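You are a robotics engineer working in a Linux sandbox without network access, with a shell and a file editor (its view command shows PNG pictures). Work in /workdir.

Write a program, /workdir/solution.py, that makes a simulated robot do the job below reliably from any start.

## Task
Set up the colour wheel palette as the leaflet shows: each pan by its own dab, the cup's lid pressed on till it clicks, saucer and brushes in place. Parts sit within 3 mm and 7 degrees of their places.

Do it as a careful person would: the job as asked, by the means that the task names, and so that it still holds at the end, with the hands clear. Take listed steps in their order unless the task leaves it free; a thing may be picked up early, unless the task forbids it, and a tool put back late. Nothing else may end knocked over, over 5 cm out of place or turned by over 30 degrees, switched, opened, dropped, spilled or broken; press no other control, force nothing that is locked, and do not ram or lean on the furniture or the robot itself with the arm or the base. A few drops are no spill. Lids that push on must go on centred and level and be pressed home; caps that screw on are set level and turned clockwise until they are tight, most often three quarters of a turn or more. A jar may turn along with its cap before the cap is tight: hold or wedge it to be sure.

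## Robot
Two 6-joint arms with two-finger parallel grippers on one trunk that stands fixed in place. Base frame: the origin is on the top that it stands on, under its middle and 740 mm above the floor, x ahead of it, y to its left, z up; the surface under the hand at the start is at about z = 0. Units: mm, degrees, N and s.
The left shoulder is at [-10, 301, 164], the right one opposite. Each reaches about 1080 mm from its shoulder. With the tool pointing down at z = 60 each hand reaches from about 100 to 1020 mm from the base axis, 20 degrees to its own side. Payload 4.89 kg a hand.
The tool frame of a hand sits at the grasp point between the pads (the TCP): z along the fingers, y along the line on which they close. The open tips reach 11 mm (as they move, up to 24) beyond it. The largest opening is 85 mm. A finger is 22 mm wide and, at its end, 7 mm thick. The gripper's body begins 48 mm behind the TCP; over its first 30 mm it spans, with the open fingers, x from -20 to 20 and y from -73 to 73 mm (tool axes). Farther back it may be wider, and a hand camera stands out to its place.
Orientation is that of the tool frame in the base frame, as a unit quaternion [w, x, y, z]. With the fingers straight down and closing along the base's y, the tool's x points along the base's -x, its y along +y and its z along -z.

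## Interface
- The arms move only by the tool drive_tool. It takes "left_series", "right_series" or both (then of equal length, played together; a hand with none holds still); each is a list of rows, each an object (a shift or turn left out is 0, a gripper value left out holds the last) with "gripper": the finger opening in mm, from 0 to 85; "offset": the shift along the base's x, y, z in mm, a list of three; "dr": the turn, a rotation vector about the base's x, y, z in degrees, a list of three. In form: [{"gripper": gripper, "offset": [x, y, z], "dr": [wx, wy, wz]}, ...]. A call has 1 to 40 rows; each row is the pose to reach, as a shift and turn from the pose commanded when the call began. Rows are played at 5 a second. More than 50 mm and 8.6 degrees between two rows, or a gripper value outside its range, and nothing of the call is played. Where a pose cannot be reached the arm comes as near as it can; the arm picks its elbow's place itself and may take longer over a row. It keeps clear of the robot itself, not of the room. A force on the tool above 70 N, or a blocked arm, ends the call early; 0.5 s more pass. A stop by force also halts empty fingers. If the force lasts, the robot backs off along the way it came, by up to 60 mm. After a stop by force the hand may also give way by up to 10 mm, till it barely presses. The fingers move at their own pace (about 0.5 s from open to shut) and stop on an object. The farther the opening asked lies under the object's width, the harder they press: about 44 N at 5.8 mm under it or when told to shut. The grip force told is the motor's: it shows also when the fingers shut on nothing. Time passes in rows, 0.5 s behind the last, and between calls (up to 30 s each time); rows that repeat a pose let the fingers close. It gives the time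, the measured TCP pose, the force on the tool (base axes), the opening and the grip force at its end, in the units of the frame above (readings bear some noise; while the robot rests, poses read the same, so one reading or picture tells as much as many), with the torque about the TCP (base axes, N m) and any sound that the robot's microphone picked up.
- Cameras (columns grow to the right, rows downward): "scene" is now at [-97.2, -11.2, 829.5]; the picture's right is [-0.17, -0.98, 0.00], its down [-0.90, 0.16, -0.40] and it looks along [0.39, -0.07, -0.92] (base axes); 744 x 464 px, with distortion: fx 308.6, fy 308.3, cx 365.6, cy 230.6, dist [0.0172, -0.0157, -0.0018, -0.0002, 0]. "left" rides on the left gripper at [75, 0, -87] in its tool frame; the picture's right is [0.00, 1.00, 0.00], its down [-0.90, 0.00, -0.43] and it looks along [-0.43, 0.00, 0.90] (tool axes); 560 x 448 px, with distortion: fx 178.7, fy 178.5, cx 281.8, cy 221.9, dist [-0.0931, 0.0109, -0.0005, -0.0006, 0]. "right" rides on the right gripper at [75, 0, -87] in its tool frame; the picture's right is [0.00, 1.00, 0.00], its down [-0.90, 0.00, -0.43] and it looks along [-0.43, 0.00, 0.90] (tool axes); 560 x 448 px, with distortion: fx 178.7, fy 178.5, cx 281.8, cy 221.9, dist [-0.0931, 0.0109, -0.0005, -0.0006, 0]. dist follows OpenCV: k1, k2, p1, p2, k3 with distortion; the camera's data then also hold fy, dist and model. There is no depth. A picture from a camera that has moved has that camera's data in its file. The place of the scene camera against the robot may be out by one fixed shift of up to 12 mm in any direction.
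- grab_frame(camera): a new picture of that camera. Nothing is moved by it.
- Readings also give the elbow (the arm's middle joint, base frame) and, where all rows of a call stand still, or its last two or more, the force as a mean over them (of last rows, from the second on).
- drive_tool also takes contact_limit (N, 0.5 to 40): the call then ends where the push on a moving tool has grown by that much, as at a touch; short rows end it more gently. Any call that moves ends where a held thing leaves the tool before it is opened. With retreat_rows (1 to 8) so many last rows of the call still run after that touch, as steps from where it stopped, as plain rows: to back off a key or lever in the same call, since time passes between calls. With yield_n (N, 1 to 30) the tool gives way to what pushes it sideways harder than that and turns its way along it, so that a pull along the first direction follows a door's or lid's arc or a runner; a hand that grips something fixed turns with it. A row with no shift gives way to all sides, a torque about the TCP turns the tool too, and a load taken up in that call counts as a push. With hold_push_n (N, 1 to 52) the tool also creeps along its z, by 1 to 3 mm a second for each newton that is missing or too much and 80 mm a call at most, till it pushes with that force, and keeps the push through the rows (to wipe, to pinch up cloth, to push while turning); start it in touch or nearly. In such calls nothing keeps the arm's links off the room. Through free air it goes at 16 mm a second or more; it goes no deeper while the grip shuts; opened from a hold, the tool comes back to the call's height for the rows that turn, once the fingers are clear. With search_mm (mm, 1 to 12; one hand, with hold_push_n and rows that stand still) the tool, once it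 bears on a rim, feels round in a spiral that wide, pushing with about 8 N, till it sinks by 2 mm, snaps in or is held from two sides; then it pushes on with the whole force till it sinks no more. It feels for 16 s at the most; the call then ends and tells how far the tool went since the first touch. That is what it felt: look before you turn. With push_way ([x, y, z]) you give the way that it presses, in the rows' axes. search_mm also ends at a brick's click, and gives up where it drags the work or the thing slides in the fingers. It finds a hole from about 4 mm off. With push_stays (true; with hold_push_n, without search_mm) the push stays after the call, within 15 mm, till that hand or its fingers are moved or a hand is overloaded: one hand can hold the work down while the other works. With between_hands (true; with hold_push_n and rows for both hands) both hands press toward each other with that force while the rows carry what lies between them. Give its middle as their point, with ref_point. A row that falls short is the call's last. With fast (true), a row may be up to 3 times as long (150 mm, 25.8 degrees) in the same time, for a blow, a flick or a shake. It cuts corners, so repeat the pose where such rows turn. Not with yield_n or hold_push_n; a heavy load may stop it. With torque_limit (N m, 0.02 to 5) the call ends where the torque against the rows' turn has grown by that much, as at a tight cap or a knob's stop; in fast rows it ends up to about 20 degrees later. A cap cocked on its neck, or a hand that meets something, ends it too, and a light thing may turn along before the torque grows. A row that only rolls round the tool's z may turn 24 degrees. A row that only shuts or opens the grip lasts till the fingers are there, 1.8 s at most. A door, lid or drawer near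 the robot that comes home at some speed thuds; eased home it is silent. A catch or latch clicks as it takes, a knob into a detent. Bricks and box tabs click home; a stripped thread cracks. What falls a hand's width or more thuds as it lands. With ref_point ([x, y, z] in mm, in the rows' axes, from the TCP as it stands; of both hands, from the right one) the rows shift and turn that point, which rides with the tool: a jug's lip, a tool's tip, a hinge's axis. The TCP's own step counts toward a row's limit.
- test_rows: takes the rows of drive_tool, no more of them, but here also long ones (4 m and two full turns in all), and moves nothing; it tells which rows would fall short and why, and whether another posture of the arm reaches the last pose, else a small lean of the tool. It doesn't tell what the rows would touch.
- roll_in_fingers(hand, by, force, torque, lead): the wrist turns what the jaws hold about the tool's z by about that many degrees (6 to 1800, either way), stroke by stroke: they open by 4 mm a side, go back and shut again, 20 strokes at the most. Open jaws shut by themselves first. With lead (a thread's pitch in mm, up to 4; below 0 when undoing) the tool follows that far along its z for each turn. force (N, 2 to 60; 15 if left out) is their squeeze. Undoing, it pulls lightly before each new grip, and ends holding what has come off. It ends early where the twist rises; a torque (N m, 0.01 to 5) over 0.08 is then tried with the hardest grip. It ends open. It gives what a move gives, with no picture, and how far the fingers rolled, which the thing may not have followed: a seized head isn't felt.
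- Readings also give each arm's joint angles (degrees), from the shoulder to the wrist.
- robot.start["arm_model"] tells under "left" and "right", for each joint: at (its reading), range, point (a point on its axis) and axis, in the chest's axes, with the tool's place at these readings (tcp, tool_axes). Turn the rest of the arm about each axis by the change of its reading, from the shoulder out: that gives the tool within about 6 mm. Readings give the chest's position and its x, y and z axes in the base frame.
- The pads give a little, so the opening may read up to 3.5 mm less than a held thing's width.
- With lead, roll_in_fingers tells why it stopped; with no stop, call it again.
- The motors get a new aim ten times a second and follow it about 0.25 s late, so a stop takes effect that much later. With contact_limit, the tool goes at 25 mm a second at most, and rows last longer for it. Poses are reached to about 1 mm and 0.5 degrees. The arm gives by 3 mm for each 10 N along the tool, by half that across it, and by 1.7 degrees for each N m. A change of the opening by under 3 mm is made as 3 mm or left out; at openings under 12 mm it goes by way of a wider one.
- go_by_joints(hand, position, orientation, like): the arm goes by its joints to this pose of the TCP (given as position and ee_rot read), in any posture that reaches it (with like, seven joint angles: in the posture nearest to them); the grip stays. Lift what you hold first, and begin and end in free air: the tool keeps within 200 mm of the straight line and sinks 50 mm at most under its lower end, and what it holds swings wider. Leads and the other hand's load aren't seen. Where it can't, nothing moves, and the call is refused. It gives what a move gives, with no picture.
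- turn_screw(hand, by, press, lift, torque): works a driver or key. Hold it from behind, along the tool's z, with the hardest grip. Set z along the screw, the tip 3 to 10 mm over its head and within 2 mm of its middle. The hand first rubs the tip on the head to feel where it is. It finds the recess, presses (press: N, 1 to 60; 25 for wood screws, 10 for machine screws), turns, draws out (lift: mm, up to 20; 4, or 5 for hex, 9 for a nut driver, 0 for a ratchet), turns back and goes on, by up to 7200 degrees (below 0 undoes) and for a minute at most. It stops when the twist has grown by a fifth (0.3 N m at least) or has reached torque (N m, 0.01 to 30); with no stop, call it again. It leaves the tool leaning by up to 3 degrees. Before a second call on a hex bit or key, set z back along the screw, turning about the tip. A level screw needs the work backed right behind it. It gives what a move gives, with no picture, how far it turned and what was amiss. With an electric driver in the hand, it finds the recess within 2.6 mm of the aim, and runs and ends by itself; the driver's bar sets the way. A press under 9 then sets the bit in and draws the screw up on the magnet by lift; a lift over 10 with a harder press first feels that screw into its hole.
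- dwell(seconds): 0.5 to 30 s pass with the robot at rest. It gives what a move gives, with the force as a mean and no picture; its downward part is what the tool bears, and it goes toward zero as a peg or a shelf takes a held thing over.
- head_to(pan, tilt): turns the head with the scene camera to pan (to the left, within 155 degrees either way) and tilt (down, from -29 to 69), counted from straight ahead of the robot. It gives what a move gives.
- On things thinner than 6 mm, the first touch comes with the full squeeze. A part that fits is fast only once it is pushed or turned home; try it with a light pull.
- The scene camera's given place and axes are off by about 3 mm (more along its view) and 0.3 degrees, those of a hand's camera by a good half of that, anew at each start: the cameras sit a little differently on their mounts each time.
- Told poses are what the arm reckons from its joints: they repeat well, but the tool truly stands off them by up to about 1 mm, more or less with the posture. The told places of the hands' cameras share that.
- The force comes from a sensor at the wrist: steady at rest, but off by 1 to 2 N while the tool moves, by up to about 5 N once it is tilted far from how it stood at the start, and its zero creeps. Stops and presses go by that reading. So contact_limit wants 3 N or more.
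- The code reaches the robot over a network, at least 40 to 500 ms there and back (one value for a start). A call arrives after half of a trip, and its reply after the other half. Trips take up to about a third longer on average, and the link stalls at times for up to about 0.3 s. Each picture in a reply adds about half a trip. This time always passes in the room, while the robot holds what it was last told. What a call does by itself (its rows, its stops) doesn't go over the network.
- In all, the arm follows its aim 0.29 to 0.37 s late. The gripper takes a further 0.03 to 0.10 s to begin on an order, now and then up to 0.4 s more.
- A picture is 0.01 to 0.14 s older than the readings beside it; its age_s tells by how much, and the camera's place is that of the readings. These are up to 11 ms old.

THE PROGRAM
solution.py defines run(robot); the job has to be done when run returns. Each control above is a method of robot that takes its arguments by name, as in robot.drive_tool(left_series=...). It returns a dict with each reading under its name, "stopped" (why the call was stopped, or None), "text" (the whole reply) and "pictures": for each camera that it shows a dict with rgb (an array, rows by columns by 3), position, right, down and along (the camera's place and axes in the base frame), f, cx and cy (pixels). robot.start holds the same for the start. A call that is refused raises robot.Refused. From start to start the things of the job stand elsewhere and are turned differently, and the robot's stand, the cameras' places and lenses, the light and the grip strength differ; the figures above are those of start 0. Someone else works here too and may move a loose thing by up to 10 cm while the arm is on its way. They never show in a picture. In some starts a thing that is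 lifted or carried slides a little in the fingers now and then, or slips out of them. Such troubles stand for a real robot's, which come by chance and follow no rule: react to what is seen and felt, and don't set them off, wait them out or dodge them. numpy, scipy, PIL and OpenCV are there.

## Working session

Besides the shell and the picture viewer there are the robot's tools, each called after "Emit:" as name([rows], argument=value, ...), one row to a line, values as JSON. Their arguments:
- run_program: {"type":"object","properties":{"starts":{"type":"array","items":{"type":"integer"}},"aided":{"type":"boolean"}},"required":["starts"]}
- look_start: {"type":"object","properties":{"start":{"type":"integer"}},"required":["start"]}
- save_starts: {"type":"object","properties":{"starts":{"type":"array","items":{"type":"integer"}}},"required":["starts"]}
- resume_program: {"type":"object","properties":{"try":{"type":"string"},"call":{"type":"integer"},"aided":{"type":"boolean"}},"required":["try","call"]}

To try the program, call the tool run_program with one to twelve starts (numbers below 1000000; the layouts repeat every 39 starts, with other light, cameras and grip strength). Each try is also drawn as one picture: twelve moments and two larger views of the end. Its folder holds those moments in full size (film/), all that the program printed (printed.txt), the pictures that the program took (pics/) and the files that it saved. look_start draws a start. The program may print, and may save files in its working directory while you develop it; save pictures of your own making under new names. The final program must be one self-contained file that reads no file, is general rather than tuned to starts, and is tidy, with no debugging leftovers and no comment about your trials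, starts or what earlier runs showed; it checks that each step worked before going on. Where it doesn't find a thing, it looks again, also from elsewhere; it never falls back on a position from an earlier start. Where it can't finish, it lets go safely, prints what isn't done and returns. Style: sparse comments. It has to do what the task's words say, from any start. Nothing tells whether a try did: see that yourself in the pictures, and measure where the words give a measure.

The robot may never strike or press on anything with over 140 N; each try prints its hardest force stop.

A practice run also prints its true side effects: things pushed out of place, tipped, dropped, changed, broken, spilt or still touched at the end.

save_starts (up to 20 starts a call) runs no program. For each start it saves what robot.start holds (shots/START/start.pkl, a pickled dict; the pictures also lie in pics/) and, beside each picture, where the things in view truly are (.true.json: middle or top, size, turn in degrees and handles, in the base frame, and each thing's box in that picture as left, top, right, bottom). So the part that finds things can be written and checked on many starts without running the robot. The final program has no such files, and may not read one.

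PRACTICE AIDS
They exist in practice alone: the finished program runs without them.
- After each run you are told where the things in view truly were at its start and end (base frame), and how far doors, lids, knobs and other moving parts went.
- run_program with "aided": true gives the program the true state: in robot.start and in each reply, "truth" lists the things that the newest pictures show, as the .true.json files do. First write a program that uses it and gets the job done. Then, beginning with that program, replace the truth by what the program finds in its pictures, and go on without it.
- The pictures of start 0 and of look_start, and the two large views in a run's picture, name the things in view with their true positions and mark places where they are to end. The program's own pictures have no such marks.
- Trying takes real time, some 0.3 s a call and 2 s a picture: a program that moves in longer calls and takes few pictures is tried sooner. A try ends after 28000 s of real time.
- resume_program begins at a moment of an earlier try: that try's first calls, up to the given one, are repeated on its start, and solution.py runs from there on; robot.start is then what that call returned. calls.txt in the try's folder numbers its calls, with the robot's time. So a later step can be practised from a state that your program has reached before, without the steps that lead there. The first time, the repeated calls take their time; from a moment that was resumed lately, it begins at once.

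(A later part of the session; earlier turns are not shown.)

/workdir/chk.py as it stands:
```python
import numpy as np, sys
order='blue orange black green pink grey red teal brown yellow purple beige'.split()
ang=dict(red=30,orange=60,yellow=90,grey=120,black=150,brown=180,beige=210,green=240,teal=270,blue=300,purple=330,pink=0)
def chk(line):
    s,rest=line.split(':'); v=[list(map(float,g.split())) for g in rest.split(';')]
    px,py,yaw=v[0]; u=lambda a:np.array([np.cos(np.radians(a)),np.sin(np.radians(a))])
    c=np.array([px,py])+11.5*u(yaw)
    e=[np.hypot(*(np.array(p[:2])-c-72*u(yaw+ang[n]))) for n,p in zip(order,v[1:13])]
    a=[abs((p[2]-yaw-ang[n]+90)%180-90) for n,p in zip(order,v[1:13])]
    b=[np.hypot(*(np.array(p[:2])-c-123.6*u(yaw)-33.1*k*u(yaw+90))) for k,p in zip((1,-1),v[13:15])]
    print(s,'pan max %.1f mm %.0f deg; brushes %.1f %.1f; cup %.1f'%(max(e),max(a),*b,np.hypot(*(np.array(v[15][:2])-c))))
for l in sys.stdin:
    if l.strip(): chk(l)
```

Emit:
run_program(starts=[27300,27301,27303,27305,27306,27308,27311,27314,27320,27324,27329,27333], aided=false)

```text
start 27300: the program ran to its end; ended at 778 s after 586 calls; force stops 0; side effects: none; picture: runs/064_start27300/film.png
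truly, at the start (base frame, mm): colour wheel palette middle [226.0, -9.0, 18.0], turned -1.0 degrees; blue paint pan middle [203.0, 404.0, 12.0], turned 172.0 degrees; orange paint pan middle [178.0, 287.0, 12.0], turned -69.0 degrees; black paint pan middle [188.0, 211.0, 14.0], turned -74.0 degrees; green paint pan middle [260.0, 332.0, 14.0], turned -49.0 degrees; pink paint pan middle [314.0, 292.0, 14.0], turned -154.0 degrees; grey paint pan middle [307.0, 163.0, 8.0], turned -5.0 degrees; red paint pan middle [215.0, -206.0, 11.0], turned 0.0 degrees; teal paint pan middle [171.0, -291.0, 11.0], turned -107.0 degrees; brown paint pan middle [187.0, -422.0, 14.0], turned -23.0 degrees; yellow paint pan middle [301.0, -208.0, 12.0], turned 101.0 degrees; purple paint pan middle [246.0, -331.0, 14.0], turned -68.0 degrees; beige paint pan middle [293.0, -437.0, 11.0], turned 168.0 degrees; wash brush middle [362.0, -332.0, 76.0], turned -90.0 degrees; quill brush middle [362.0, -394.0, 76.0], turned -90.0 degrees; water cup middle [412.0, 261.0, 27.0], turned -38.0 degrees
truly, at the end (base frame, mm): colour wheel palette middle [227.0, -8.0, 18.0], turned -1.0 degrees; blue paint pan middle [273.0, -71.0, 17.0], turned 119.0 degrees; orange paint pan middle [276.0, 54.0, 17.0], turned -121.0 degrees; black paint pan middle [176.0, 29.0, 17.0], turned -31.0 degrees; green paint pan middle [201.0, -70.0, 17.0], turned -121.0 degrees; pink paint pan middle [310.0, -10.0, 17.0], turned 179.0 degrees; grey paint pan middle [203.0, 55.0, 17.0], turned -61.0 degrees; red paint pan middle [301.0, 27.0, 17.0], turned 29.0 degrees; teal paint pan middle [237.0, -80.0, 17.0], turned -91.0 degrees; brown paint pan middle [166.0, -7.0, 17.0], turned -1.0 degrees; yellow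 paint pan middle [240.0, 64.0, 17.0], turned 89.0 degrees; purple paint pan middle [300.0, -45.0, 17.0], turned -31.0 degrees; beige paint pan middle [176.0, -42.0, 17.0], turned -151.0 degrees; wash brush middle [362.0, 24.0, 79.0], turned -91.0 degrees; quill brush middle [361.0, -43.0, 79.0], turned -91.0 degrees; water cup middle [239.0, -8.0, 31.0], turned -37.0 degrees
teal pan: it is not where it was
brown pan: its place cannot be reached with this grip
Everything is in its place.

start 27301: the program ran to its end; ended at 752 s after 575 calls; force stops 0; side effects: none; picture: runs/064_start27301/film.png
truly, at the start (base frame, mm): colour wheel palette middle [302.0, -20.0, 18.0], turned -90.0 degrees; blue paint pan middle [207.0, 335.0, 14.0], turned 179.0 degrees; orange paint pan middle [188.0, 265.0, 14.0], turned 178.0 degrees; black paint pan middle [184.0, 213.0, 14.0], turned -28.0 degrees; green paint pan middle [257.0, 345.0, 14.0], turned 170.0 degrees; pink paint pan middle [300.0, 277.0, 14.0], turned 126.0 degrees; grey paint pan middle [248.0, 164.0, 11.0], turned -6.0 degrees; red paint pan middle [181.0, -208.0, 12.0], turned -81.0 degrees; teal paint pan middle [175.0, -315.0, 12.0], turned -138.0 degrees; brown paint pan middle [184.0, -418.0, 14.0], turned -80.0 degrees; yellow paint pan middle [324.0, -236.0, 14.0], turned 44.0 degrees; purple paint pan middle [287.0, -320.0, 14.0], turned -9.0 degrees; beige paint pan middle [307.0, -439.0, 11.0], turned -24.0 degrees; wash brush middle [362.0, -332.0, 76.0], turned -90.0 degrees; quill brush middle [362.0, -394.0, 76.0], turned -90.0 degrees; water cup middle [411.0, 231.0, 27.0], turned -64.0 degrees
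truly, at the end (base frame, mm): colour wheel palette middle [303.0, -21.0, 18.0], turned -90.0 degrees; blue paint pan middle [240.0, -69.0, 17.0], turned 30.0 degrees; orange paint pan middle [365.0, -69.0, 17.0], turned 150.0 degrees; black paint pan middle [339.0, 29.0, 17.0], turned -120.0 degrees; green paint pan middle [240.0, 2.0, 17.0], turned 150.0 degrees; pink paint pan middle [303.0, -105.0, 17.0], turned 90.0 degrees; grey paint pan middle [366.0, 3.0, 17.0], turned 31.0 degrees; red paint pan middle [339.0, -95.0, 17.0], turned -60.0 degrees; teal paint pan middle [231.0, -34.0, 17.0], turned -180.0 degrees; brown paint pan middle [303.0, 39.0, 17.0], turned -90.0 degrees; yellow paint pan middle [375.0, -33.0, 17.0], turned 0.0 degrees; purple paint pan middle [267.0, -96.0, 17.0], turned 61.0 degrees; beige paint pan middle [267.0, 29.0, 17.0], turned 120.0 degrees; wash brush middle [337.0, -156.0, 79.0], turned -99.0 degrees; quill brush middle [271.0, -157.0, 79.0], turned -100.0 degrees; water cup middle [303.0, -33.0, 31.0], turned -70.0 degrees
Everything is in its place.

start 27303: the program ran to its end; ended at 862 s after 607 calls; force stops 0; side effects: none; picture: runs/064_start27303/film.png
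truly, at the start (base frame, mm): colour wheel palette middle [328.0, -28.0, 18.0], turned -91.0 degrees; blue paint pan middle [180.0, 338.0, 14.0], turned -144.0 degrees; orange paint pan middle [192.0, 253.0, 14.0], turned -139.0 degrees; black paint pan middle [236.0, 181.0, 14.0], turned 126.0 degrees; green paint pan middle [277.0, 374.0, 14.0], turned -56.0 degrees; pink paint pan middle [282.0, 282.0, 14.0], turned 4.0 degrees; grey paint pan middle [289.0, 214.0, 14.0], turned 9.0 degrees; red paint pan middle [185.0, -229.0, 14.0], turned -121.0 degrees; teal paint pan middle [214.0, -324.0, 14.0], turned -8.0 degrees; brown paint pan middle [218.0, -392.0, 14.0], turned 6.0 degrees; yellow paint pan middle [242.0, -277.0, 14.0], turned -10.0 degrees; purple paint pan middle [299.0, -330.0, 14.0], turned 76.0 degrees; beige paint pan middle [278.0, -430.0, 13.0], turned 100.0 degrees; wash brush middle [360.0, -327.0, 76.0], turned -86.0 degrees; quill brush middle [364.0, -389.0, 76.0], turned -86.0 degrees; water cup middle [365.0, 255.0, 28.0], turned -106.0 degrees
truly, at the end (base frame, mm): colour wheel palette middle [327.0, -31.0, 18.0], turned -89.0 degrees; blue paint pan middle [265.0, -79.0, 17.0], turned -149.0 degrees; orange paint pan middle [389.0, -78.0, 17.0], turned 151.0 degrees; black paint pan middle [363.0, 20.0, 17.0], turned 61.0 degrees; green paint pan middle [264.0, -8.0, 17.0], turned -29.0 degrees; pink paint pan middle [328.0, -115.0, 17.0], turned -89.0 degrees; grey paint pan middle [388.0, -6.0, 17.0], turned 31.0 degrees; red paint pan middle [364.0, -104.0, 17.0], turned -59.0 degrees; teal paint pan middle [255.0, -43.0, 17.0], turned 1.0 degrees; brown paint pan middle [326.0, 29.0, 17.0], turned -90.0 degrees;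 yellow paint pan middle [398.0, -42.0, 17.0], turned 1.0 degrees; purple paint pan middle [292.0, -105.0, 17.0], turned 61.0 degrees; beige paint pan middle [290.0, 19.0, 17.0], turned 121.0 degrees; wash brush middle [361.0, -165.0, 79.0], turned -96.0 degrees; quill brush middle [296.0, -167.0, 79.0], turned -96.0 degrees; water cup middle [326.0, -42.0, 31.0], turned -140.0 degrees
blue pan: stopped in row 8 (left hand): the held thing left the tool; the commanded pose is now the measured one
Everything is in its place.

start 27305: the program ran to its end; ended at 960 s after 574 calls; force stops 0; side effects: none; picture: runs/064_start27305/film.png
truly, at the start (base frame, mm): colour wheel palette middle [316.0, -18.0, 18.0], turned -91.0 degrees; blue paint pan middle [212.0, 390.0, 13.0], turned -41.0 degrees; orange paint pan middle [178.0, 252.0, 13.0], turned -25.0 degrees; black paint pan middle [237.0, 224.0, 14.0], turned 158.0 degrees; green paint pan middle [259.0, 330.0, 14.0], turned -54.0 degrees; pink paint pan middle [287.0, 280.0, 14.0], turned -1.0 degrees; grey paint pan middle [287.0, 212.0, 14.0], turned 4.0 degrees; red paint pan middle [197.0, -213.0, 8.0], turned -142.0 degrees; teal paint pan middle [214.0, -342.0, 14.0], turned -16.0 degrees; brown paint pan middle [233.0, -414.0, 14.0], turned 89.0 degrees; yellow paint pan middle [272.0, -295.0, 14.0], turned 79.0 degrees; purple paint pan middle [316.0, -343.0, 14.0], turned -36.0 degrees; beige paint pan middle [280.0, -415.0, 14.0], turned 7.0 degrees; wash brush middle [358.0, -364.0, 76.0], turned -94.0 degrees; quill brush middle [354.0, -426.0, 76.0], turned -94.0 degrees; water cup middle [379.0, 196.0, 28.0], turned 5.0 degrees
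truly, at the end (base frame, mm): colour wheel palette middle [314.0, -18.0, 18.0], turned -91.0 degrees; blue paint pan middle [251.0, -64.0, 17.0], turned 29.0 degrees; orange paint pan middle [375.0, -67.0, 17.0], turned 148.0 degrees; black paint pan middle [351.0, 32.0, 17.0], turned -121.0 degrees; green paint pan middle [253.0, 8.0, 17.0], turned -32.0 degrees; pink paint pan middle [313.0, -102.0, 17.0], turned -91.0 degrees; grey paint pan middle [378.0, 5.0, 17.0], turned 29.0 degrees; red paint pan middle [348.0, -93.0, 17.0], turned -61.0 degrees; teal paint pan middle [242.0, -28.0, 17.0], turned -1.0 degrees; brown paint pan middle [316.0, 43.0, 17.0], turned 89.0 degrees; yellow paint pan middle [386.0, -32.0, 17.0], turned -2.0 degrees; purple paint pan middle [277.0, -91.0, 17.0], turned 59.0 degrees; beige paint pan middle [280.0, 34.0, 17.0], turned 118.0 degrees; wash brush middle [345.0, -154.0, 79.0], turned -84.0 degrees; quill brush middle [278.0, -153.0, 79.0], turned -85.0 degrees; water cup middle [314.0, -29.0, 31.0], turned 13.0 degrees
Everything is in its place.

start 27306: the program ran to its end; ended at 904 s after 617 calls; force stops 0; side effects: none; picture: runs/064_start27306/film.png
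truly, at the start (base frame, mm): colour wheel palette middle [300.0, -10.0, 18.0], turned 98.0 degrees; blue paint pan middle [236.0, 339.0, 14.0], turned -71.0 degrees; orange paint pan middle [217.0, 280.0, 14.0], turned 2.0 degrees; black paint pan middle [243.0, 231.0, 14.0], turned -94.0 degrees; green paint pan middle [287.0, 348.0, 14.0], turned -13.0 degrees; pink paint pan middle [287.0, 280.0, 14.0], turned -1.0 degrees; grey paint pan middle [287.0, 212.0, 14.0], turned 4.0 degrees; red paint pan middle [190.0, -253.0, 14.0], turned 26.0 degrees; teal paint pan middle [236.0, -324.0, 14.0], turned -118.0 degrees; brown paint pan middle [243.0, -380.0, 14.0], turned -67.0 degrees; yellow paint pan middle [270.0, -247.0, 14.0], turned 127.0 degrees; purple paint pan middle [308.0, -324.0, 14.0], turned -54.0 degrees; beige paint pan middle [284.0, -438.0, 11.0], turned -38.0 degrees; wash brush middle [362.0, -332.0, 76.0], turned -90.0 degrees; quill brush middle [362.0, -394.0, 76.0], turned -90.0 degrees; water cup middle [372.0, 202.0, 28.0], turned -72.0 degrees
truly, at the end (base frame, mm): colour wheel palette middle [299.0, -12.0, 18.0], turned 97.0 degrees; blue paint pan middle [355.0, 43.0, 17.0], turned -143.0 degrees; orange paint pan middle [231.0, 27.0, 17.0], turned -22.0 degrees; black paint pan middle [270.0, -67.0, 17.0], turned -113.0 degrees; green paint pan middle [364.0, -29.0, 17.0], turned 158.0 degrees; pink paint pan middle [288.0, 70.0, 17.0], turned -83.0 degrees; grey paint pan middle [240.0, -45.0, 17.0], turned 37.0 degrees; red paint pan middle [254.0, 57.0, 17.0], turned 127.0 degrees; teal paint pan middle [369.0, 8.0, 17.0], turned -172.0 degrees; brown paint pan middle [307.0, -72.0, 17.0], turned -83.0 degrees; yellow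 paint pan middle [226.0, -9.0, 17.0], turned -173.0 degrees; purple paint pan middle [325.0, 66.0, 17.0], turned 67.0 degrees; beige paint pan middle [341.0, -58.0, 17.0], turned 127.0 degrees; wash brush middle [250.0, 118.0, 79.0], turned -93.0 degrees; quill brush middle [315.0, 126.0, 79.0], turned -93.0 degrees; water cup middle [297.0, 0.0, 31.0], turned -73.0 degrees
beige pan: it is not where it was
green pan: stopped in row 5 (left hand): the held thing left the tool; the commanded pose is now the measured one
Everything is in its place.

start 27308: the program ran to its end; ended at 816 s after 563 calls; force stops 0; side effects: none; picture: runs/064_start27308/film.png
truly, at the start (base frame, mm): colour wheel palette middle [302.0, -70.0, 18.0], turned -90.0 degrees; blue paint pan middle [188.0, 337.0, 14.0], turned 142.0 degrees; orange paint pan middle [191.0, 275.0, 14.0], turned 139.0 degrees; black paint pan middle [209.0, 111.0, 8.0], turned 0.0 degrees; green paint pan middle [270.0, 333.0, 14.0], turned 78.0 degrees; pink paint pan middle [274.0, 276.0, 14.0], turned -161.0 degrees; grey paint pan middle [265.0, 204.0, 14.0], turned 38.0 degrees; red paint pan middle [217.0, -312.0, 14.0], turned -19.0 degrees; teal paint pan middle [198.0, -370.0, 14.0], turned -12.0 degrees; brown paint pan middle [173.0, -469.0, 14.0], turned 50.0 degrees; yellow paint pan middle [268.0, -303.0, 14.0], turned -8.0 degrees; purple paint pan middle [268.0, -371.0, 14.0], turned -9.0 degrees; beige paint pan middle [282.0, -474.0, 14.0], turned 44.0 degrees; wash brush middle [343.0, -383.0, 76.0], turned -90.0 degrees; quill brush middle [342.0, -445.0, 76.0], turned -90.0 degrees; water cup middle [390.0, 224.0, 28.0], turned 127.0 degrees
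truly, at the end (base frame, mm): colour wheel palette middle [304.0, -75.0, 18.0], turned -89.0 degrees; blue paint pan middle [242.0, -123.0, 17.0], turned -149.0 degrees; orange paint pan middle [366.0, -121.0, 17.0], turned -29.0 degrees; black paint pan middle [338.0, -24.0, 17.0], turned -119.0 degrees; green paint pan middle [241.0, -51.0, 17.0], turned -29.0 degrees; pink paint pan middle [304.0, -159.0, 17.0], turned 91.0 degrees; grey paint pan middle [365.0, -50.0, 17.0], turned 31.0 degrees; red paint pan middle [340.0, -149.0, 17.0], turned -59.0 degrees; teal paint pan middle [232.0, -87.0, 17.0], turned 1.0 degrees; brown paint pan middle [303.0, -15.0, 17.0], turned -89.0 degrees; yellow paint pan middle [375.0, -85.0, 17.0], turned 1.0 degrees; purple paint pan middle [269.0, -149.0, 17.0], turned 61.0 degrees; beige paint pan middle [267.0, -25.0, 17.0], turned 121.0 degrees; wash brush middle [339.0, -208.0, 79.0], turned -80.0 degrees; quill brush middle [272.0, -210.0, 79.0], turned -79.0 degrees; water cup middle [303.0, -87.0, 31.0], turned 138.0 degrees
Everything is in its place.

start 27311: the program ran to its end; ended at 826 s after 575 calls; force stops 0; side effects: none; picture: runs/064_start27311/film.png
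truly, at the start (base frame, mm): colour wheel palette middle [318.0, -109.0, 18.0], turned -89.0 degrees; blue paint pan middle [207.0, 282.0, 14.0], turned 152.0 degrees; orange paint pan middle [215.0, 186.0, 14.0], turned 2.0 degrees; black paint pan middle [229.0, 102.0, 14.0], turned -67.0 degrees; green paint pan middle [266.0, 231.0, 14.0], turned 162.0 degrees; pink paint pan middle [285.0, 186.0, 14.0], turned -1.0 degrees; grey paint pan middle [285.0, 118.0, 14.0], turned 4.0 degrees; red paint pan middle [246.0, -305.0, 11.0], turned 170.0 degrees; teal paint pan middle [211.0, -449.0, 14.0], turned 112.0 degrees; brown paint pan middle [173.0, -509.0, 12.0], turned -14.0 degrees; yellow paint pan middle [287.0, -352.0, 14.0], turned -8.0 degrees; purple paint pan middle [301.0, -405.0, 14.0], turned -144.0 degrees; beige paint pan middle [326.0, -510.0, 14.0], turned -113.0 degrees; wash brush middle [362.0, -432.0, 76.0], turned -90.0 degrees; quill brush middle [362.0, -494.0, 76.0], turned -90.0 degrees; water cup middle [395.0, 170.0, 28.0], turned 46.0 degrees
truly, at the end (base frame, mm): colour wheel palette middle [317.0, -111.0, 18.0], turned -88.0 degrees; blue paint pan middle [256.0, -161.0, 17.0], turned -149.0 degrees; orange paint pan middle [381.0, -157.0, 17.0], turned -28.0 degrees; black paint pan middle [351.0, -59.0, 17.0], turned -118.0 degrees; green paint pan middle [255.0, -88.0, 17.0], turned 152.0 degrees; pink paint pan middle [320.0, -194.0, 17.0], turned -88.0 degrees; grey paint pan middle [379.0, -85.0, 17.0], turned 33.0 degrees; red paint pan middle [355.0, -184.0, 17.0], turned 123.0 degrees; teal paint pan middle [246.0, -125.0, 17.0], turned -178.0 degrees; brown paint pan middle [315.0, -50.0, 17.0], turned -88.0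 degrees; yellow paint pan middle [390.0, -120.0, 17.0], turned 2.0 degrees; purple paint pan middle [284.0, -186.0, 17.0], turned -118.0 degrees; beige paint pan middle [280.0, -61.0, 17.0], turned -58.0 degrees; wash brush middle [355.0, -246.0, 79.0], turned -97.0 degrees; quill brush middle [288.0, -247.0, 79.0], turned -37.0 degrees; water cup middle [317.0, -122.0, 31.0], turned 37.0 degrees
lid: stopped in row 9 (left hand): the held thing left the tool; the commanded pose is now the measured one
Everything is in its place.

start 27314: the program ran to its end; ended at 730 s after 543 calls; force stops 0; side effects: none; picture: runs/064_start27314/film.png
truly, at the start (base frame, mm): colour wheel palette middle [316.0, -13.0, 18.0], turned -86.0 degrees; blue paint pan middle [206.0, 312.0, 14.0], turned 16.0 degrees; orange paint pan middle [209.0, 273.0, 14.0], turned 5.0 degrees; black paint pan middle [200.0, 209.0, 14.0], turned 51.0 degrees; green paint pan middle [297.0, 396.0, 11.0], turned 93.0 degrees; pink paint pan middle [262.0, 289.0, 14.0], turned 91.0 degrees; grey paint pan middle [254.0, 182.0, 14.0], turned -168.0 degrees; red paint pan middle [173.0, -264.0, 12.0], turned 48.0 degrees; brown paint pan middle [228.0, -414.0, 14.0], turned -156.0 degrees; yellow paint pan middle [257.0, -287.0, 14.0], turned -127.0 degrees; purple paint pan middle [248.0, -362.0, 14.0], turned 32.0 degrees; beige paint pan middle [340.0, -438.0, 11.0], turned -38.0 degrees; wash brush middle [362.0, -332.0, 76.0], turned -90.0 degrees; quill brush middle [362.0, -394.0, 76.0], turned -90.0 degrees; water cup middle [350.0, 235.0, 28.0], turned -138.0 degrees; glazed saucer middle [392.0, -263.0, 15.0], turned 115.0 degrees
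truly, at the end (base frame, mm): colour wheel palette middle [316.0, -14.0, 18.0], turned -86.0 degrees; blue paint pan middle [258.0, -65.0, 17.0], turned -146.0 degrees; orange paint pan middle [382.0, -57.0, 17.0], turned -27.0 degrees; black paint pan middle [349.0, 39.0, 17.0], turned -116.0 degrees; green paint pan middle [253.0, 6.0, 17.0], turned 154.0 degrees; pink paint pan middle [322.0, -97.0, 17.0], turned 94.0 degrees; grey paint pan middle [376.0, 15.0, 17.0], turned -146.0 degrees; red paint pan middle [358.0, -85.0, 17.0], turned 124.0 degrees; teal paint pan middle [246.0, -30.0, 17.0], turned 5.0 degrees; brown paint pan middle [312.0, 46.0, 17.0], turned 94.0 degrees; yellow paint pan middle [389.0, -20.0, 17.0], turned -176.0 degrees; purple paint pan middle [286.0, -90.0, 17.0], turned 64.0 degrees; beige paint pan middle [277.0, 34.0, 17.0], turned -56.0 degrees; wash brush middle [359.0, -146.0, 79.0], turned -96.0 degrees; quill brush middle [293.0, -151.0, 79.0], turned -56.0 degrees; water cup middle [318.0, -25.0, 31.0], turned -144.0 degrees
blue pan: the hand stopped short of the grip
blue pan: the hand stopped short of the grip
Everything is in its place.

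start 27320: the program ran to its end; ended at 891 s after 595 calls; force stops 0; side effects: none; picture: runs/064_start27320/film.png
truly, at the start (base frame, mm): colour wheel palette middle [312.0, -1.0, 18.0], turned -88.0 degrees; blue paint pan middle [236.0, 374.0, 14.0], turned -129.0 degrees; orange paint pan middle [200.0, 268.0, 14.0], turned -102.0 degrees; black paint pan middle [202.0, 197.0, 14.0], turned 74.0 degrees; green paint pan middle [287.0, 348.0, 14.0], turned -13.0 degrees; pink paint pan middle [303.0, 293.0, 14.0], turned -123.0 degrees; grey paint pan middle [275.0, 222.0, 14.0], turned -45.0 degrees; red paint pan middle [199.0, -227.0, 14.0], turned 15.0 degrees; teal paint pan middle [188.0, -281.0, 14.0], turned -175.0 degrees; brown paint pan middle [213.0, -426.0, 11.0], turned -119.0 degrees; yellow paint pan middle [295.0, -211.0, 12.0], turned -13.0 degrees; purple paint pan middle [267.0, -330.0, 14.0], turned -78.0 degrees; beige paint pan middle [279.0, -419.0, 14.0], turned -74.0 degrees; wash brush middle [347.0, -356.0, 76.0], turned -107.0 degrees; quill brush middle [329.0, -416.0, 76.0], turned -107.0 degrees; water cup middle [378.0, 250.0, 28.0], turned -42.0 degrees
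truly, at the end (base frame, mm): colour wheel palette middle [310.0, -2.0, 18.0], turned -88.0 degrees; blue paint pan middle [250.0, -52.0, 17.0], turned -147.0 degrees; orange paint pan middle [375.0, -46.0, 17.0], turned 153.0 degrees; black paint pan middle [344.0, 50.0, 17.0], turned 63.0 degrees; green paint pan middle [247.0, 21.0, 17.0], turned -28.0 degrees; pink paint pan middle [314.0, -86.0, 17.0], turned 92.0 degrees; grey paint pan middle [372.0, 25.0, 17.0], turned 32.0 degrees; red paint pan middle [349.0, -74.0, 17.0], turned 122.0 degrees; teal paint pan middle [239.0, -16.0, 17.0], turned -178.0 degrees; brown paint pan middle [308.0, 58.0, 17.0], turned 93.0 degrees; yellow paint pan middle [383.0, -11.0, 17.0], turned 2.0 degrees; purple paint pan middle [278.0, -77.0, 17.0], turned 63.0 degrees; beige paint pan middle [273.0, 48.0, 17.0], turned -58.0 degrees; wash brush middle [350.0, -136.0, 79.0], turned -114.0 degrees; quill brush middle [283.0, -138.0, 79.0], turned -114.0 degrees; water cup middle [310.0, -13.0, 31.0], turned -49.0 degrees
black pan: it is not where it was
Everything is in its place.

start 27324: the program ran to its end; ended at 1793 s after 1349 calls; force stops 0; side effects: none; picture: runs/064_start27324/film.png
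truly, at the start (base frame, mm): colour wheel palette middle [274.0, 8.0, 18.0], turned -5.0 degrees; blue paint pan middle [186.0, 385.0, 12.0], turned -39.0 degrees; orange paint pan middle [177.0, 293.0, 14.0], turned 65.0 degrees; black paint pan middle [171.0, 215.0, 12.0], turned 93.0 degrees; green paint pan middle [315.0, 397.0, 8.0], turned -177.0 degrees; pink paint pan middle [268.0, 279.0, 14.0], turned 79.0 degrees; grey paint pan middle [297.0, 220.0, 14.0], turned 176.0 degrees; red paint pan middle [237.0, -226.0, 14.0], turned -6.0 degrees; teal paint pan middle [214.0, -350.0, 14.0], turned -48.0 degrees; brown paint pan middle [228.0, -415.0, 14.0], turned -170.0 degrees; yellow paint pan middle [283.0, -205.0, 13.0], turned -59.0 degrees; purple paint pan middle [288.0, -299.0, 14.0], turned -44.0 degrees; beige paint pan middle [294.0, -402.0, 14.0], turned -168.0 degrees; wash brush middle [373.0, -315.0, 76.0], turned -82.0 degrees; quill brush middle [383.0, -376.0, 76.0], turned -82.0 degrees; water cup middle [394.0, 221.0, 28.0], turned -37.0 degrees
truly, at the end (base frame, mm): colour wheel palette middle [271.0, 10.0, 18.0], turned -3.0 degrees; blue paint pan middle [316.0, -54.0, 17.0], turned -63.0 degrees; orange paint pan middle [322.0, 70.0, 17.0], turned -123.0 degrees; black paint pan middle [222.0, 49.0, 17.0], turned 147.0 degrees; green paint pan middle [244.0, -51.0, 17.0], turned 57.0 degrees; pink paint pan middle [354.0, 6.0, 17.0], turned 177.0 degrees; grey paint pan middle [250.0, 74.0, 17.0], turned 117.0 degrees; red paint pan middle [347.0, 42.0, 17.0], turned 27.0 degrees; teal paint pan middle [280.0, -62.0, 17.0], turned -93.0 degrees; brown paint pan middle [211.0, 13.0, 17.0], turned 177.0 degrees; yellow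 paint pan middle [286.0, 82.0, 17.0], turned -93.0 degrees; purple paint pan middle [343.0, -29.0, 17.0], turned -33.0 degrees; beige paint pan middle [219.0, -23.0, 17.0], turned -153.0 degrees; wash brush middle [408.0, 36.0, 79.0], turned -82.0 degrees; quill brush middle [405.0, -30.0, 79.0], turned -85.0 degrees; water cup middle [283.0, 10.0, 31.0], turned -41.0 degrees
yellow pan: it is not where it was
purple pan: the hand stopped short of the grip
saucer: it is not where it was
saucer: it is not where it was
saucer: it is not where it was
saucer: it is not where it was
saucer: it is not where it was
saucer: it is not where it was
saucer: it is not where it was
saucer: it is not where it was
saucer: it is not where it was
saucer: it is not where it was
saucer: the looks at it do not agree
saucer: it is not where it was
saucer: it is not where it was
Everything is in its place.

start 27329: the program ran to its end; ended at 882 s after 581 calls; force stops 0; side effects: none; picture: runs/064_start27329/film.png
truly, at the start (base frame, mm): colour wheel palette middle [300.0, -27.0, 18.0], turned -95.0 degrees; blue paint pan middle [229.0, 393.0, 12.0], turned 3.0 degrees; orange paint pan middle [199.0, 294.0, 14.0], turned -79.0 degrees; black paint pan middle [217.0, 212.0, 14.0], turned 12.0 degrees; green paint pan middle [269.0, 319.0, 14.0], turned -170.0 degrees; pink paint pan middle [279.0, 253.0, 14.0], turned 51.0 degrees; grey paint pan middle [281.0, 190.0, 14.0], turned 62.0 degrees; red paint pan middle [179.0, -231.0, 13.0], turned -155.0 degrees; teal paint pan middle [171.0, -337.0, 11.0], turned -93.0 degrees; brown paint pan middle [181.0, -435.0, 12.0], turned -72.0 degrees; yellow paint pan middle [302.0, -250.0, 14.0],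 turned 71.0 degrees; purple paint pan middle [324.0, -308.0, 14.0], turned 75.0 degrees; beige paint pan middle [251.0, -437.0, 12.0], turned 115.0 degrees; wash brush middle [362.0, -332.0, 76.0], turned -90.0 degrees; quill brush middle [362.0, -394.0, 76.0], turned -90.0 degrees; water cup middle [366.0, 194.0, 28.0], turned 179.0 degrees
truly, at the end (base frame, mm): colour wheel palette middle [300.0, -27.0, 18.0], turned -94.0 degrees; blue paint pan middle [234.0, -69.0, 17.0], turned 26.0 degrees; orange paint pan middle [359.0, -79.0, 17.0], turned 146.0 degrees; black paint pan middle [340.0, 21.0, 17.0], turned 56.0 degrees; green paint pan middle [240.0, 2.0, 17.0], turned 145.0 degrees; pink paint pan middle [294.0, -110.0, 17.0], turned -95.0 degrees; grey paint pan middle [364.0, -8.0, 17.0], turned 26.0 degrees; red paint pan middle [330.0, -104.0, 17.0], turned 116.0 degrees; teal paint pan middle [228.0, -33.0, 17.0], turned -4.0 degrees; brown paint pan middle [305.0, 33.0, 17.0], turned -94.0 degrees; yellow paint pan middle [371.0, -44.0, 17.0], turned -4.0 degrees; purple paint pan middle [259.0, -98.0, 17.0], turned 56.0 degrees; beige paint pan middle [268.0, 26.0, 17.0], turned 115.0 degrees; wash brush middle [323.0, -164.0, 79.0], turned -83.0 degrees; quill brush middle [257.0, -160.0, 79.0], turned -84.0 degrees; water cup middle [300.0, -39.0, 31.0], turned -175.0 degrees
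beige pan: the hand stopped short of the grip
Everything is in its place.

start 27333: the program ran to its end; ended at 952 s after 568 calls; force stops 0; side effects: none; picture: runs/064_start27333/film.png
truly, at the start (base frame, mm): colour wheel palette middle [325.0, -136.0, 18.0], turned -89.0 degrees; blue paint pan middle [180.0, 293.0, 14.0], turned 120.0 degrees; orange paint pan middle [200.0, 242.0, 14.0], turned 89.0 degrees; black paint pan middle [204.0, 128.0, 14.0], turned 46.0 degrees; green paint pan middle [288.0, 290.0, 14.0], turned 173.0 degrees; pink paint pan middle [313.0, 258.0, 14.0], turned 148.0 degrees; grey paint pan middle [259.0, 140.0, 14.0], turned -4.0 degrees; red paint pan middle [182.0, -306.0, 12.0], turned 91.0 degrees; teal paint pan middle [217.0, -420.0, 14.0], turned -12.0 degrees; brown paint pan middle [195.0, -533.0, 12.0], turned 106.0 degrees; yellow paint pan middle [287.0, -352.0, 14.0], turned -8.0 degrees; purple paint pan middle [311.0, -418.0, 14.0], turned 23.0 degrees; beige paint pan middle [287.0, -488.0, 14.0], turned 11.0 degrees; wash brush middle [362.0, -432.0, 76.0], turned -90.0 degrees; quill brush middle [362.0, -494.0, 76.0], turned -90.0 degrees; water cup middle [324.0, 185.0, 28.0], turned 91.0 degrees
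truly, at the end (base frame, mm): colour wheel palette middle [324.0, -139.0, 18.0], turned -89.0 degrees; blue paint pan middle [263.0, -187.0, 17.0], turned -149.0 degrees; orange paint pan middle [387.0, -186.0, 17.0], turned -29.0 degrees; black paint pan middle [360.0, -88.0, 17.0], turned 61.0 degrees; green paint pan middle [261.0, -115.0, 17.0], turned 151.0 degrees; pink paint pan middle [326.0, -222.0, 17.0], turned -89.0 degrees; grey paint pan middle [387.0, -114.0, 17.0], turned 31.0 degrees; red paint pan middle [361.0, -212.0, 17.0], turned 121.0 degrees; teal paint pan middle [253.0, -151.0, 17.0], turned 1.0 degrees; brown paint pan middle [323.0, -79.0, 17.0], turned 91.0 degrees; yellow paint pan middle [397.0, -149.0, 17.0], turned 1.0 degrees; purple paint pan middle [290.0, -214.0, 17.0], turned 61.0 degrees; beige paint pan middle [287.0, -89.0, 17.0], turned 121.0 degrees; wash brush middle [360.0, -273.0, 79.0], turned -99.0 degrees; quill brush middle [293.0, -275.0, 79.0], turned -99.0 degrees; water cup middle [324.0, -151.0, 31.0], turned 82.0 degrees
brown pan: the hand stopped short of the grip
lid: it is not where it was
Everything is in its place.
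```

```bash
cd /workdir && cat > tmp/t064.txt <<'E'
27300: 227 -8 -1; 273 -71 119; 276 54 -121; 176 29 -31; 201 -70 -121; 310 -10 179; 203 55 -61; 301 27 29; 237 -80 -91; 166 -7 -1; 240 64 89; 300 -45 -31; 176 -42 -151; 362 24; 361 -43; 239 -8
27301: 303 -21 -90; 240 -69 30; 365 -69 150; 339 29 -120; 240 2 150; 303 -105 90; 366 3 31; 339 -95 -60; 231 -34 -180; 303 39 -90; 375 -33 0; 267 -96 61; 267 29 120; 337 -156; 271 -157; 303 -33
27303: 327 -31 -89; 265 -79 -149; 389 -78 151; 363 20 61; 264 -8 -29; 328 -115 -89; 388 -6 31; 364 -104 -59; 255 -43 1; 326 29 -90; 398 -42 1; 292 -105 61; 290 19 121; 361 -165; 296 -167; 326 -42
27305: 314 -18 -91; 251 -64 29; 375 -67 148; 351 32 -121; 253 8 -32; 313 -102 -91; 378 5 29; 348 -93 -61; 242 -28 -1; 316 43 89; 386 -32 -2; 277 -91 59; 280 34 118; 345 -154; 278 -153; 314 -29
27306: 299 -12 97; 355 43 -143; 231 27 -22; 270 -67 -113; 364 -29 158; 288 70 -83; 240 -45 37; 254 57 127; 369 8 -172; 307 -72 -83; 226 -9 -173; 325 66 67; 341 -58 127; 250 118; 315 126; 297 0
27308: 304 -75 -89; 242 -123 -149; 366 -121 -29; 338 -24 -119; 241 -51 -29; 304 -159 91; 365 -50 31; 340 -149 -59; 232 -87 1; 303 -15 -89; 375 -85 1; 269 -149 61; 267 -25 121; 339 -208; 272 -210; 303 -87
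27311: 317 -111 -88; 256 -161 -149; 381 -157 -28; 351 -59 -118; 255 -88 152; 320 -194 -88; 379 -85 33; 355 -184 123; 246 -125 -178; 315 -50 -88; 390 -120 2; 284 -186 -118; 280 -61 -58; 355 -246; 288 -247; 317 -122
27314: 316 -14 -86; 258 -65 -146; 382 -57 -27; 349 39 -116; 253 6 154; 322 -97 94; 376 15 -146; 358 -85 124; 246 -30 5; 312 46 94; 389 -20 -176; 286 -90 64; 277 34 -56; 359 -146; 293 -151; 318 -25
27320: 310 -2 -88; 250 -52 -147; 375 -46 153; 344 50 63; 247 21 -28; 314 -86 92; 372 25 32; 349 -74 122; 239 -16 -178; 308 58 93; 383 -11 2; 278 -77 63; 273 48 -58; 350 -136; 283 -138; 310 -13
27324: 271 10 -3; 316 -54 -63; 322 70 -123; 222 49 147; 244 -51 57; 354 6 177; 250 74 117; 347 42 27; 280 -62 -93; 211 13 177; 286 82 -93; 343 -29 -33; 219 -23 -153; 408 36; 405 -30; 283 10
27329: 300 -27 -94; 234 -69 26; 359 -79 146; 340 21 56; 240 2 145; 294 -110 -95; 364 -8 26; 330 -104 116; 228 -33 -4; 305 33 -94; 371 -44 -4; 259 -98 56; 268 26 115; 323 -164; 257 -160; 300 -39
27333: 324 -139 -89; 263 -187 -149; 387 -186 -29; 360 -88 61; 261 -115 151; 326 -222 -89; 387 -114 31; 361 -212 121; 253 -151 1; 323 -79 91; 397 -149 1; 290 -214 61; 287 -89 121; 360 -273; 293 -275; 324 -151
E
python3 chk.py < tmp/t064.txt; python3 endm.py 064; cat endm.py story.py
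```

```text
27300 pan max 1.2 mm 0 deg; brushes 1.4 0.7; cup 0.5
27301 pan max 1.6 mm 1 deg; brushes 0.9 1.4; cup 0.5
27303 pan max 1.4 mm 1 deg; brushes 1.5 0.4; cup 1.3
27305 pan max 1.3 mm 1 deg; brushes 0.4 0.7; cup 0.5
27306 pan max 1.2 mm 1 deg; brushes 0.3 0.4; cup 0.8
27308 pan max 1.5 mm 0 deg; brushes 1.6 1.4; cup 1.3
27311 pan max 1.4 mm 1 deg; brushes 1.2 0.7; cup 0.6
27314 pan max 1.2 mm 1 deg; brushes 0.7 0.6; cup 1.3
27320 pan max 1.7 mm 1 deg; brushes 2.2 1.4; cup 0.6
27324 pan max 1.4 mm 0 deg; brushes 0.4 0.8; cup 0.8
27329 pan max 1.1 mm 1 deg; brushes 0.6 0.8; cup 1.0
27333 pan max 1.2 mm 0 deg; brushes 0.7 0.4; cup 0.5
import sys,glob,cv2,numpy as np,os,json
sys.path.insert(0,'/workdir')
import solution as S
tiles=[]
for d in sorted(glob.glob(f'runs/{sys.argv[1]}_start*')):
    fs=sorted(glob.glob(d+'/pics/*.png'),key=lambda f:int(os.path.basename(f).split('_')[0]))[::-1]
    for f in fs[:30]:
        j=json.load(open(f[:-4]+'.json'))
        if j['position'][2]>280: break
    im=cv2.imread(f)
    im=cv2.resize(im[0:300,130:430],(360,360),interpolation=cv2.INTER_CUBIC)
    cv2.putText(im,d.split('start')[1],(5,25),0,.8,(0,0,255),2); tiles.append(im)
while len(tiles)%4: tiles.append(np.zeros_like(tiles[0]))
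cv2.imwrite('tmp/endm.png',np.vstack([np.hstack(tiles[i:i+4]) for i in range(0,len(tiles),4)]))
import sys,glob,os,json,cv2,numpy as np
d=sys.argv[1]; a,b=int(sys.argv[2]),int(sys.argv[3]); cols=int(sys.argv[4]) if len(sys.argv)>4 else 8
fs=sorted([os.path.basename(f)[:-4] for f in glob.glob(d+'/pics/*.png')],key=lambda f:int(f.split('_')[0]))[3:]
calls=[l.split() for l in open(d+'/calls.txt')]; g=[c for c in calls if c[3]=='grab_frame']
w=1400//cols; ims=[]
for k,(f,c) in enumerate(zip(fs,g)):
    if a<=int(c[0])<=b:
        im=cv2.resize(cv2.imread(f'{d}/pics/{f}.png')[60:330,130:430],(w,w*9//10),interpolation=cv2.INTER_AREA)
        cv2.putText(im,f'{c[0]}{f.split("_")[1][0]} p{f.split("_")[0]}',(2,14),0,.5,(0,0,255),2); ims.append(im)
while len(ims)%cols: ims.append(ims[0]*0)
cv2.imwrite('tmp/m.png',np.vstack([np.hstack(ims[i:i+cols]) for i in range(0,len(ims),cols)]))
```

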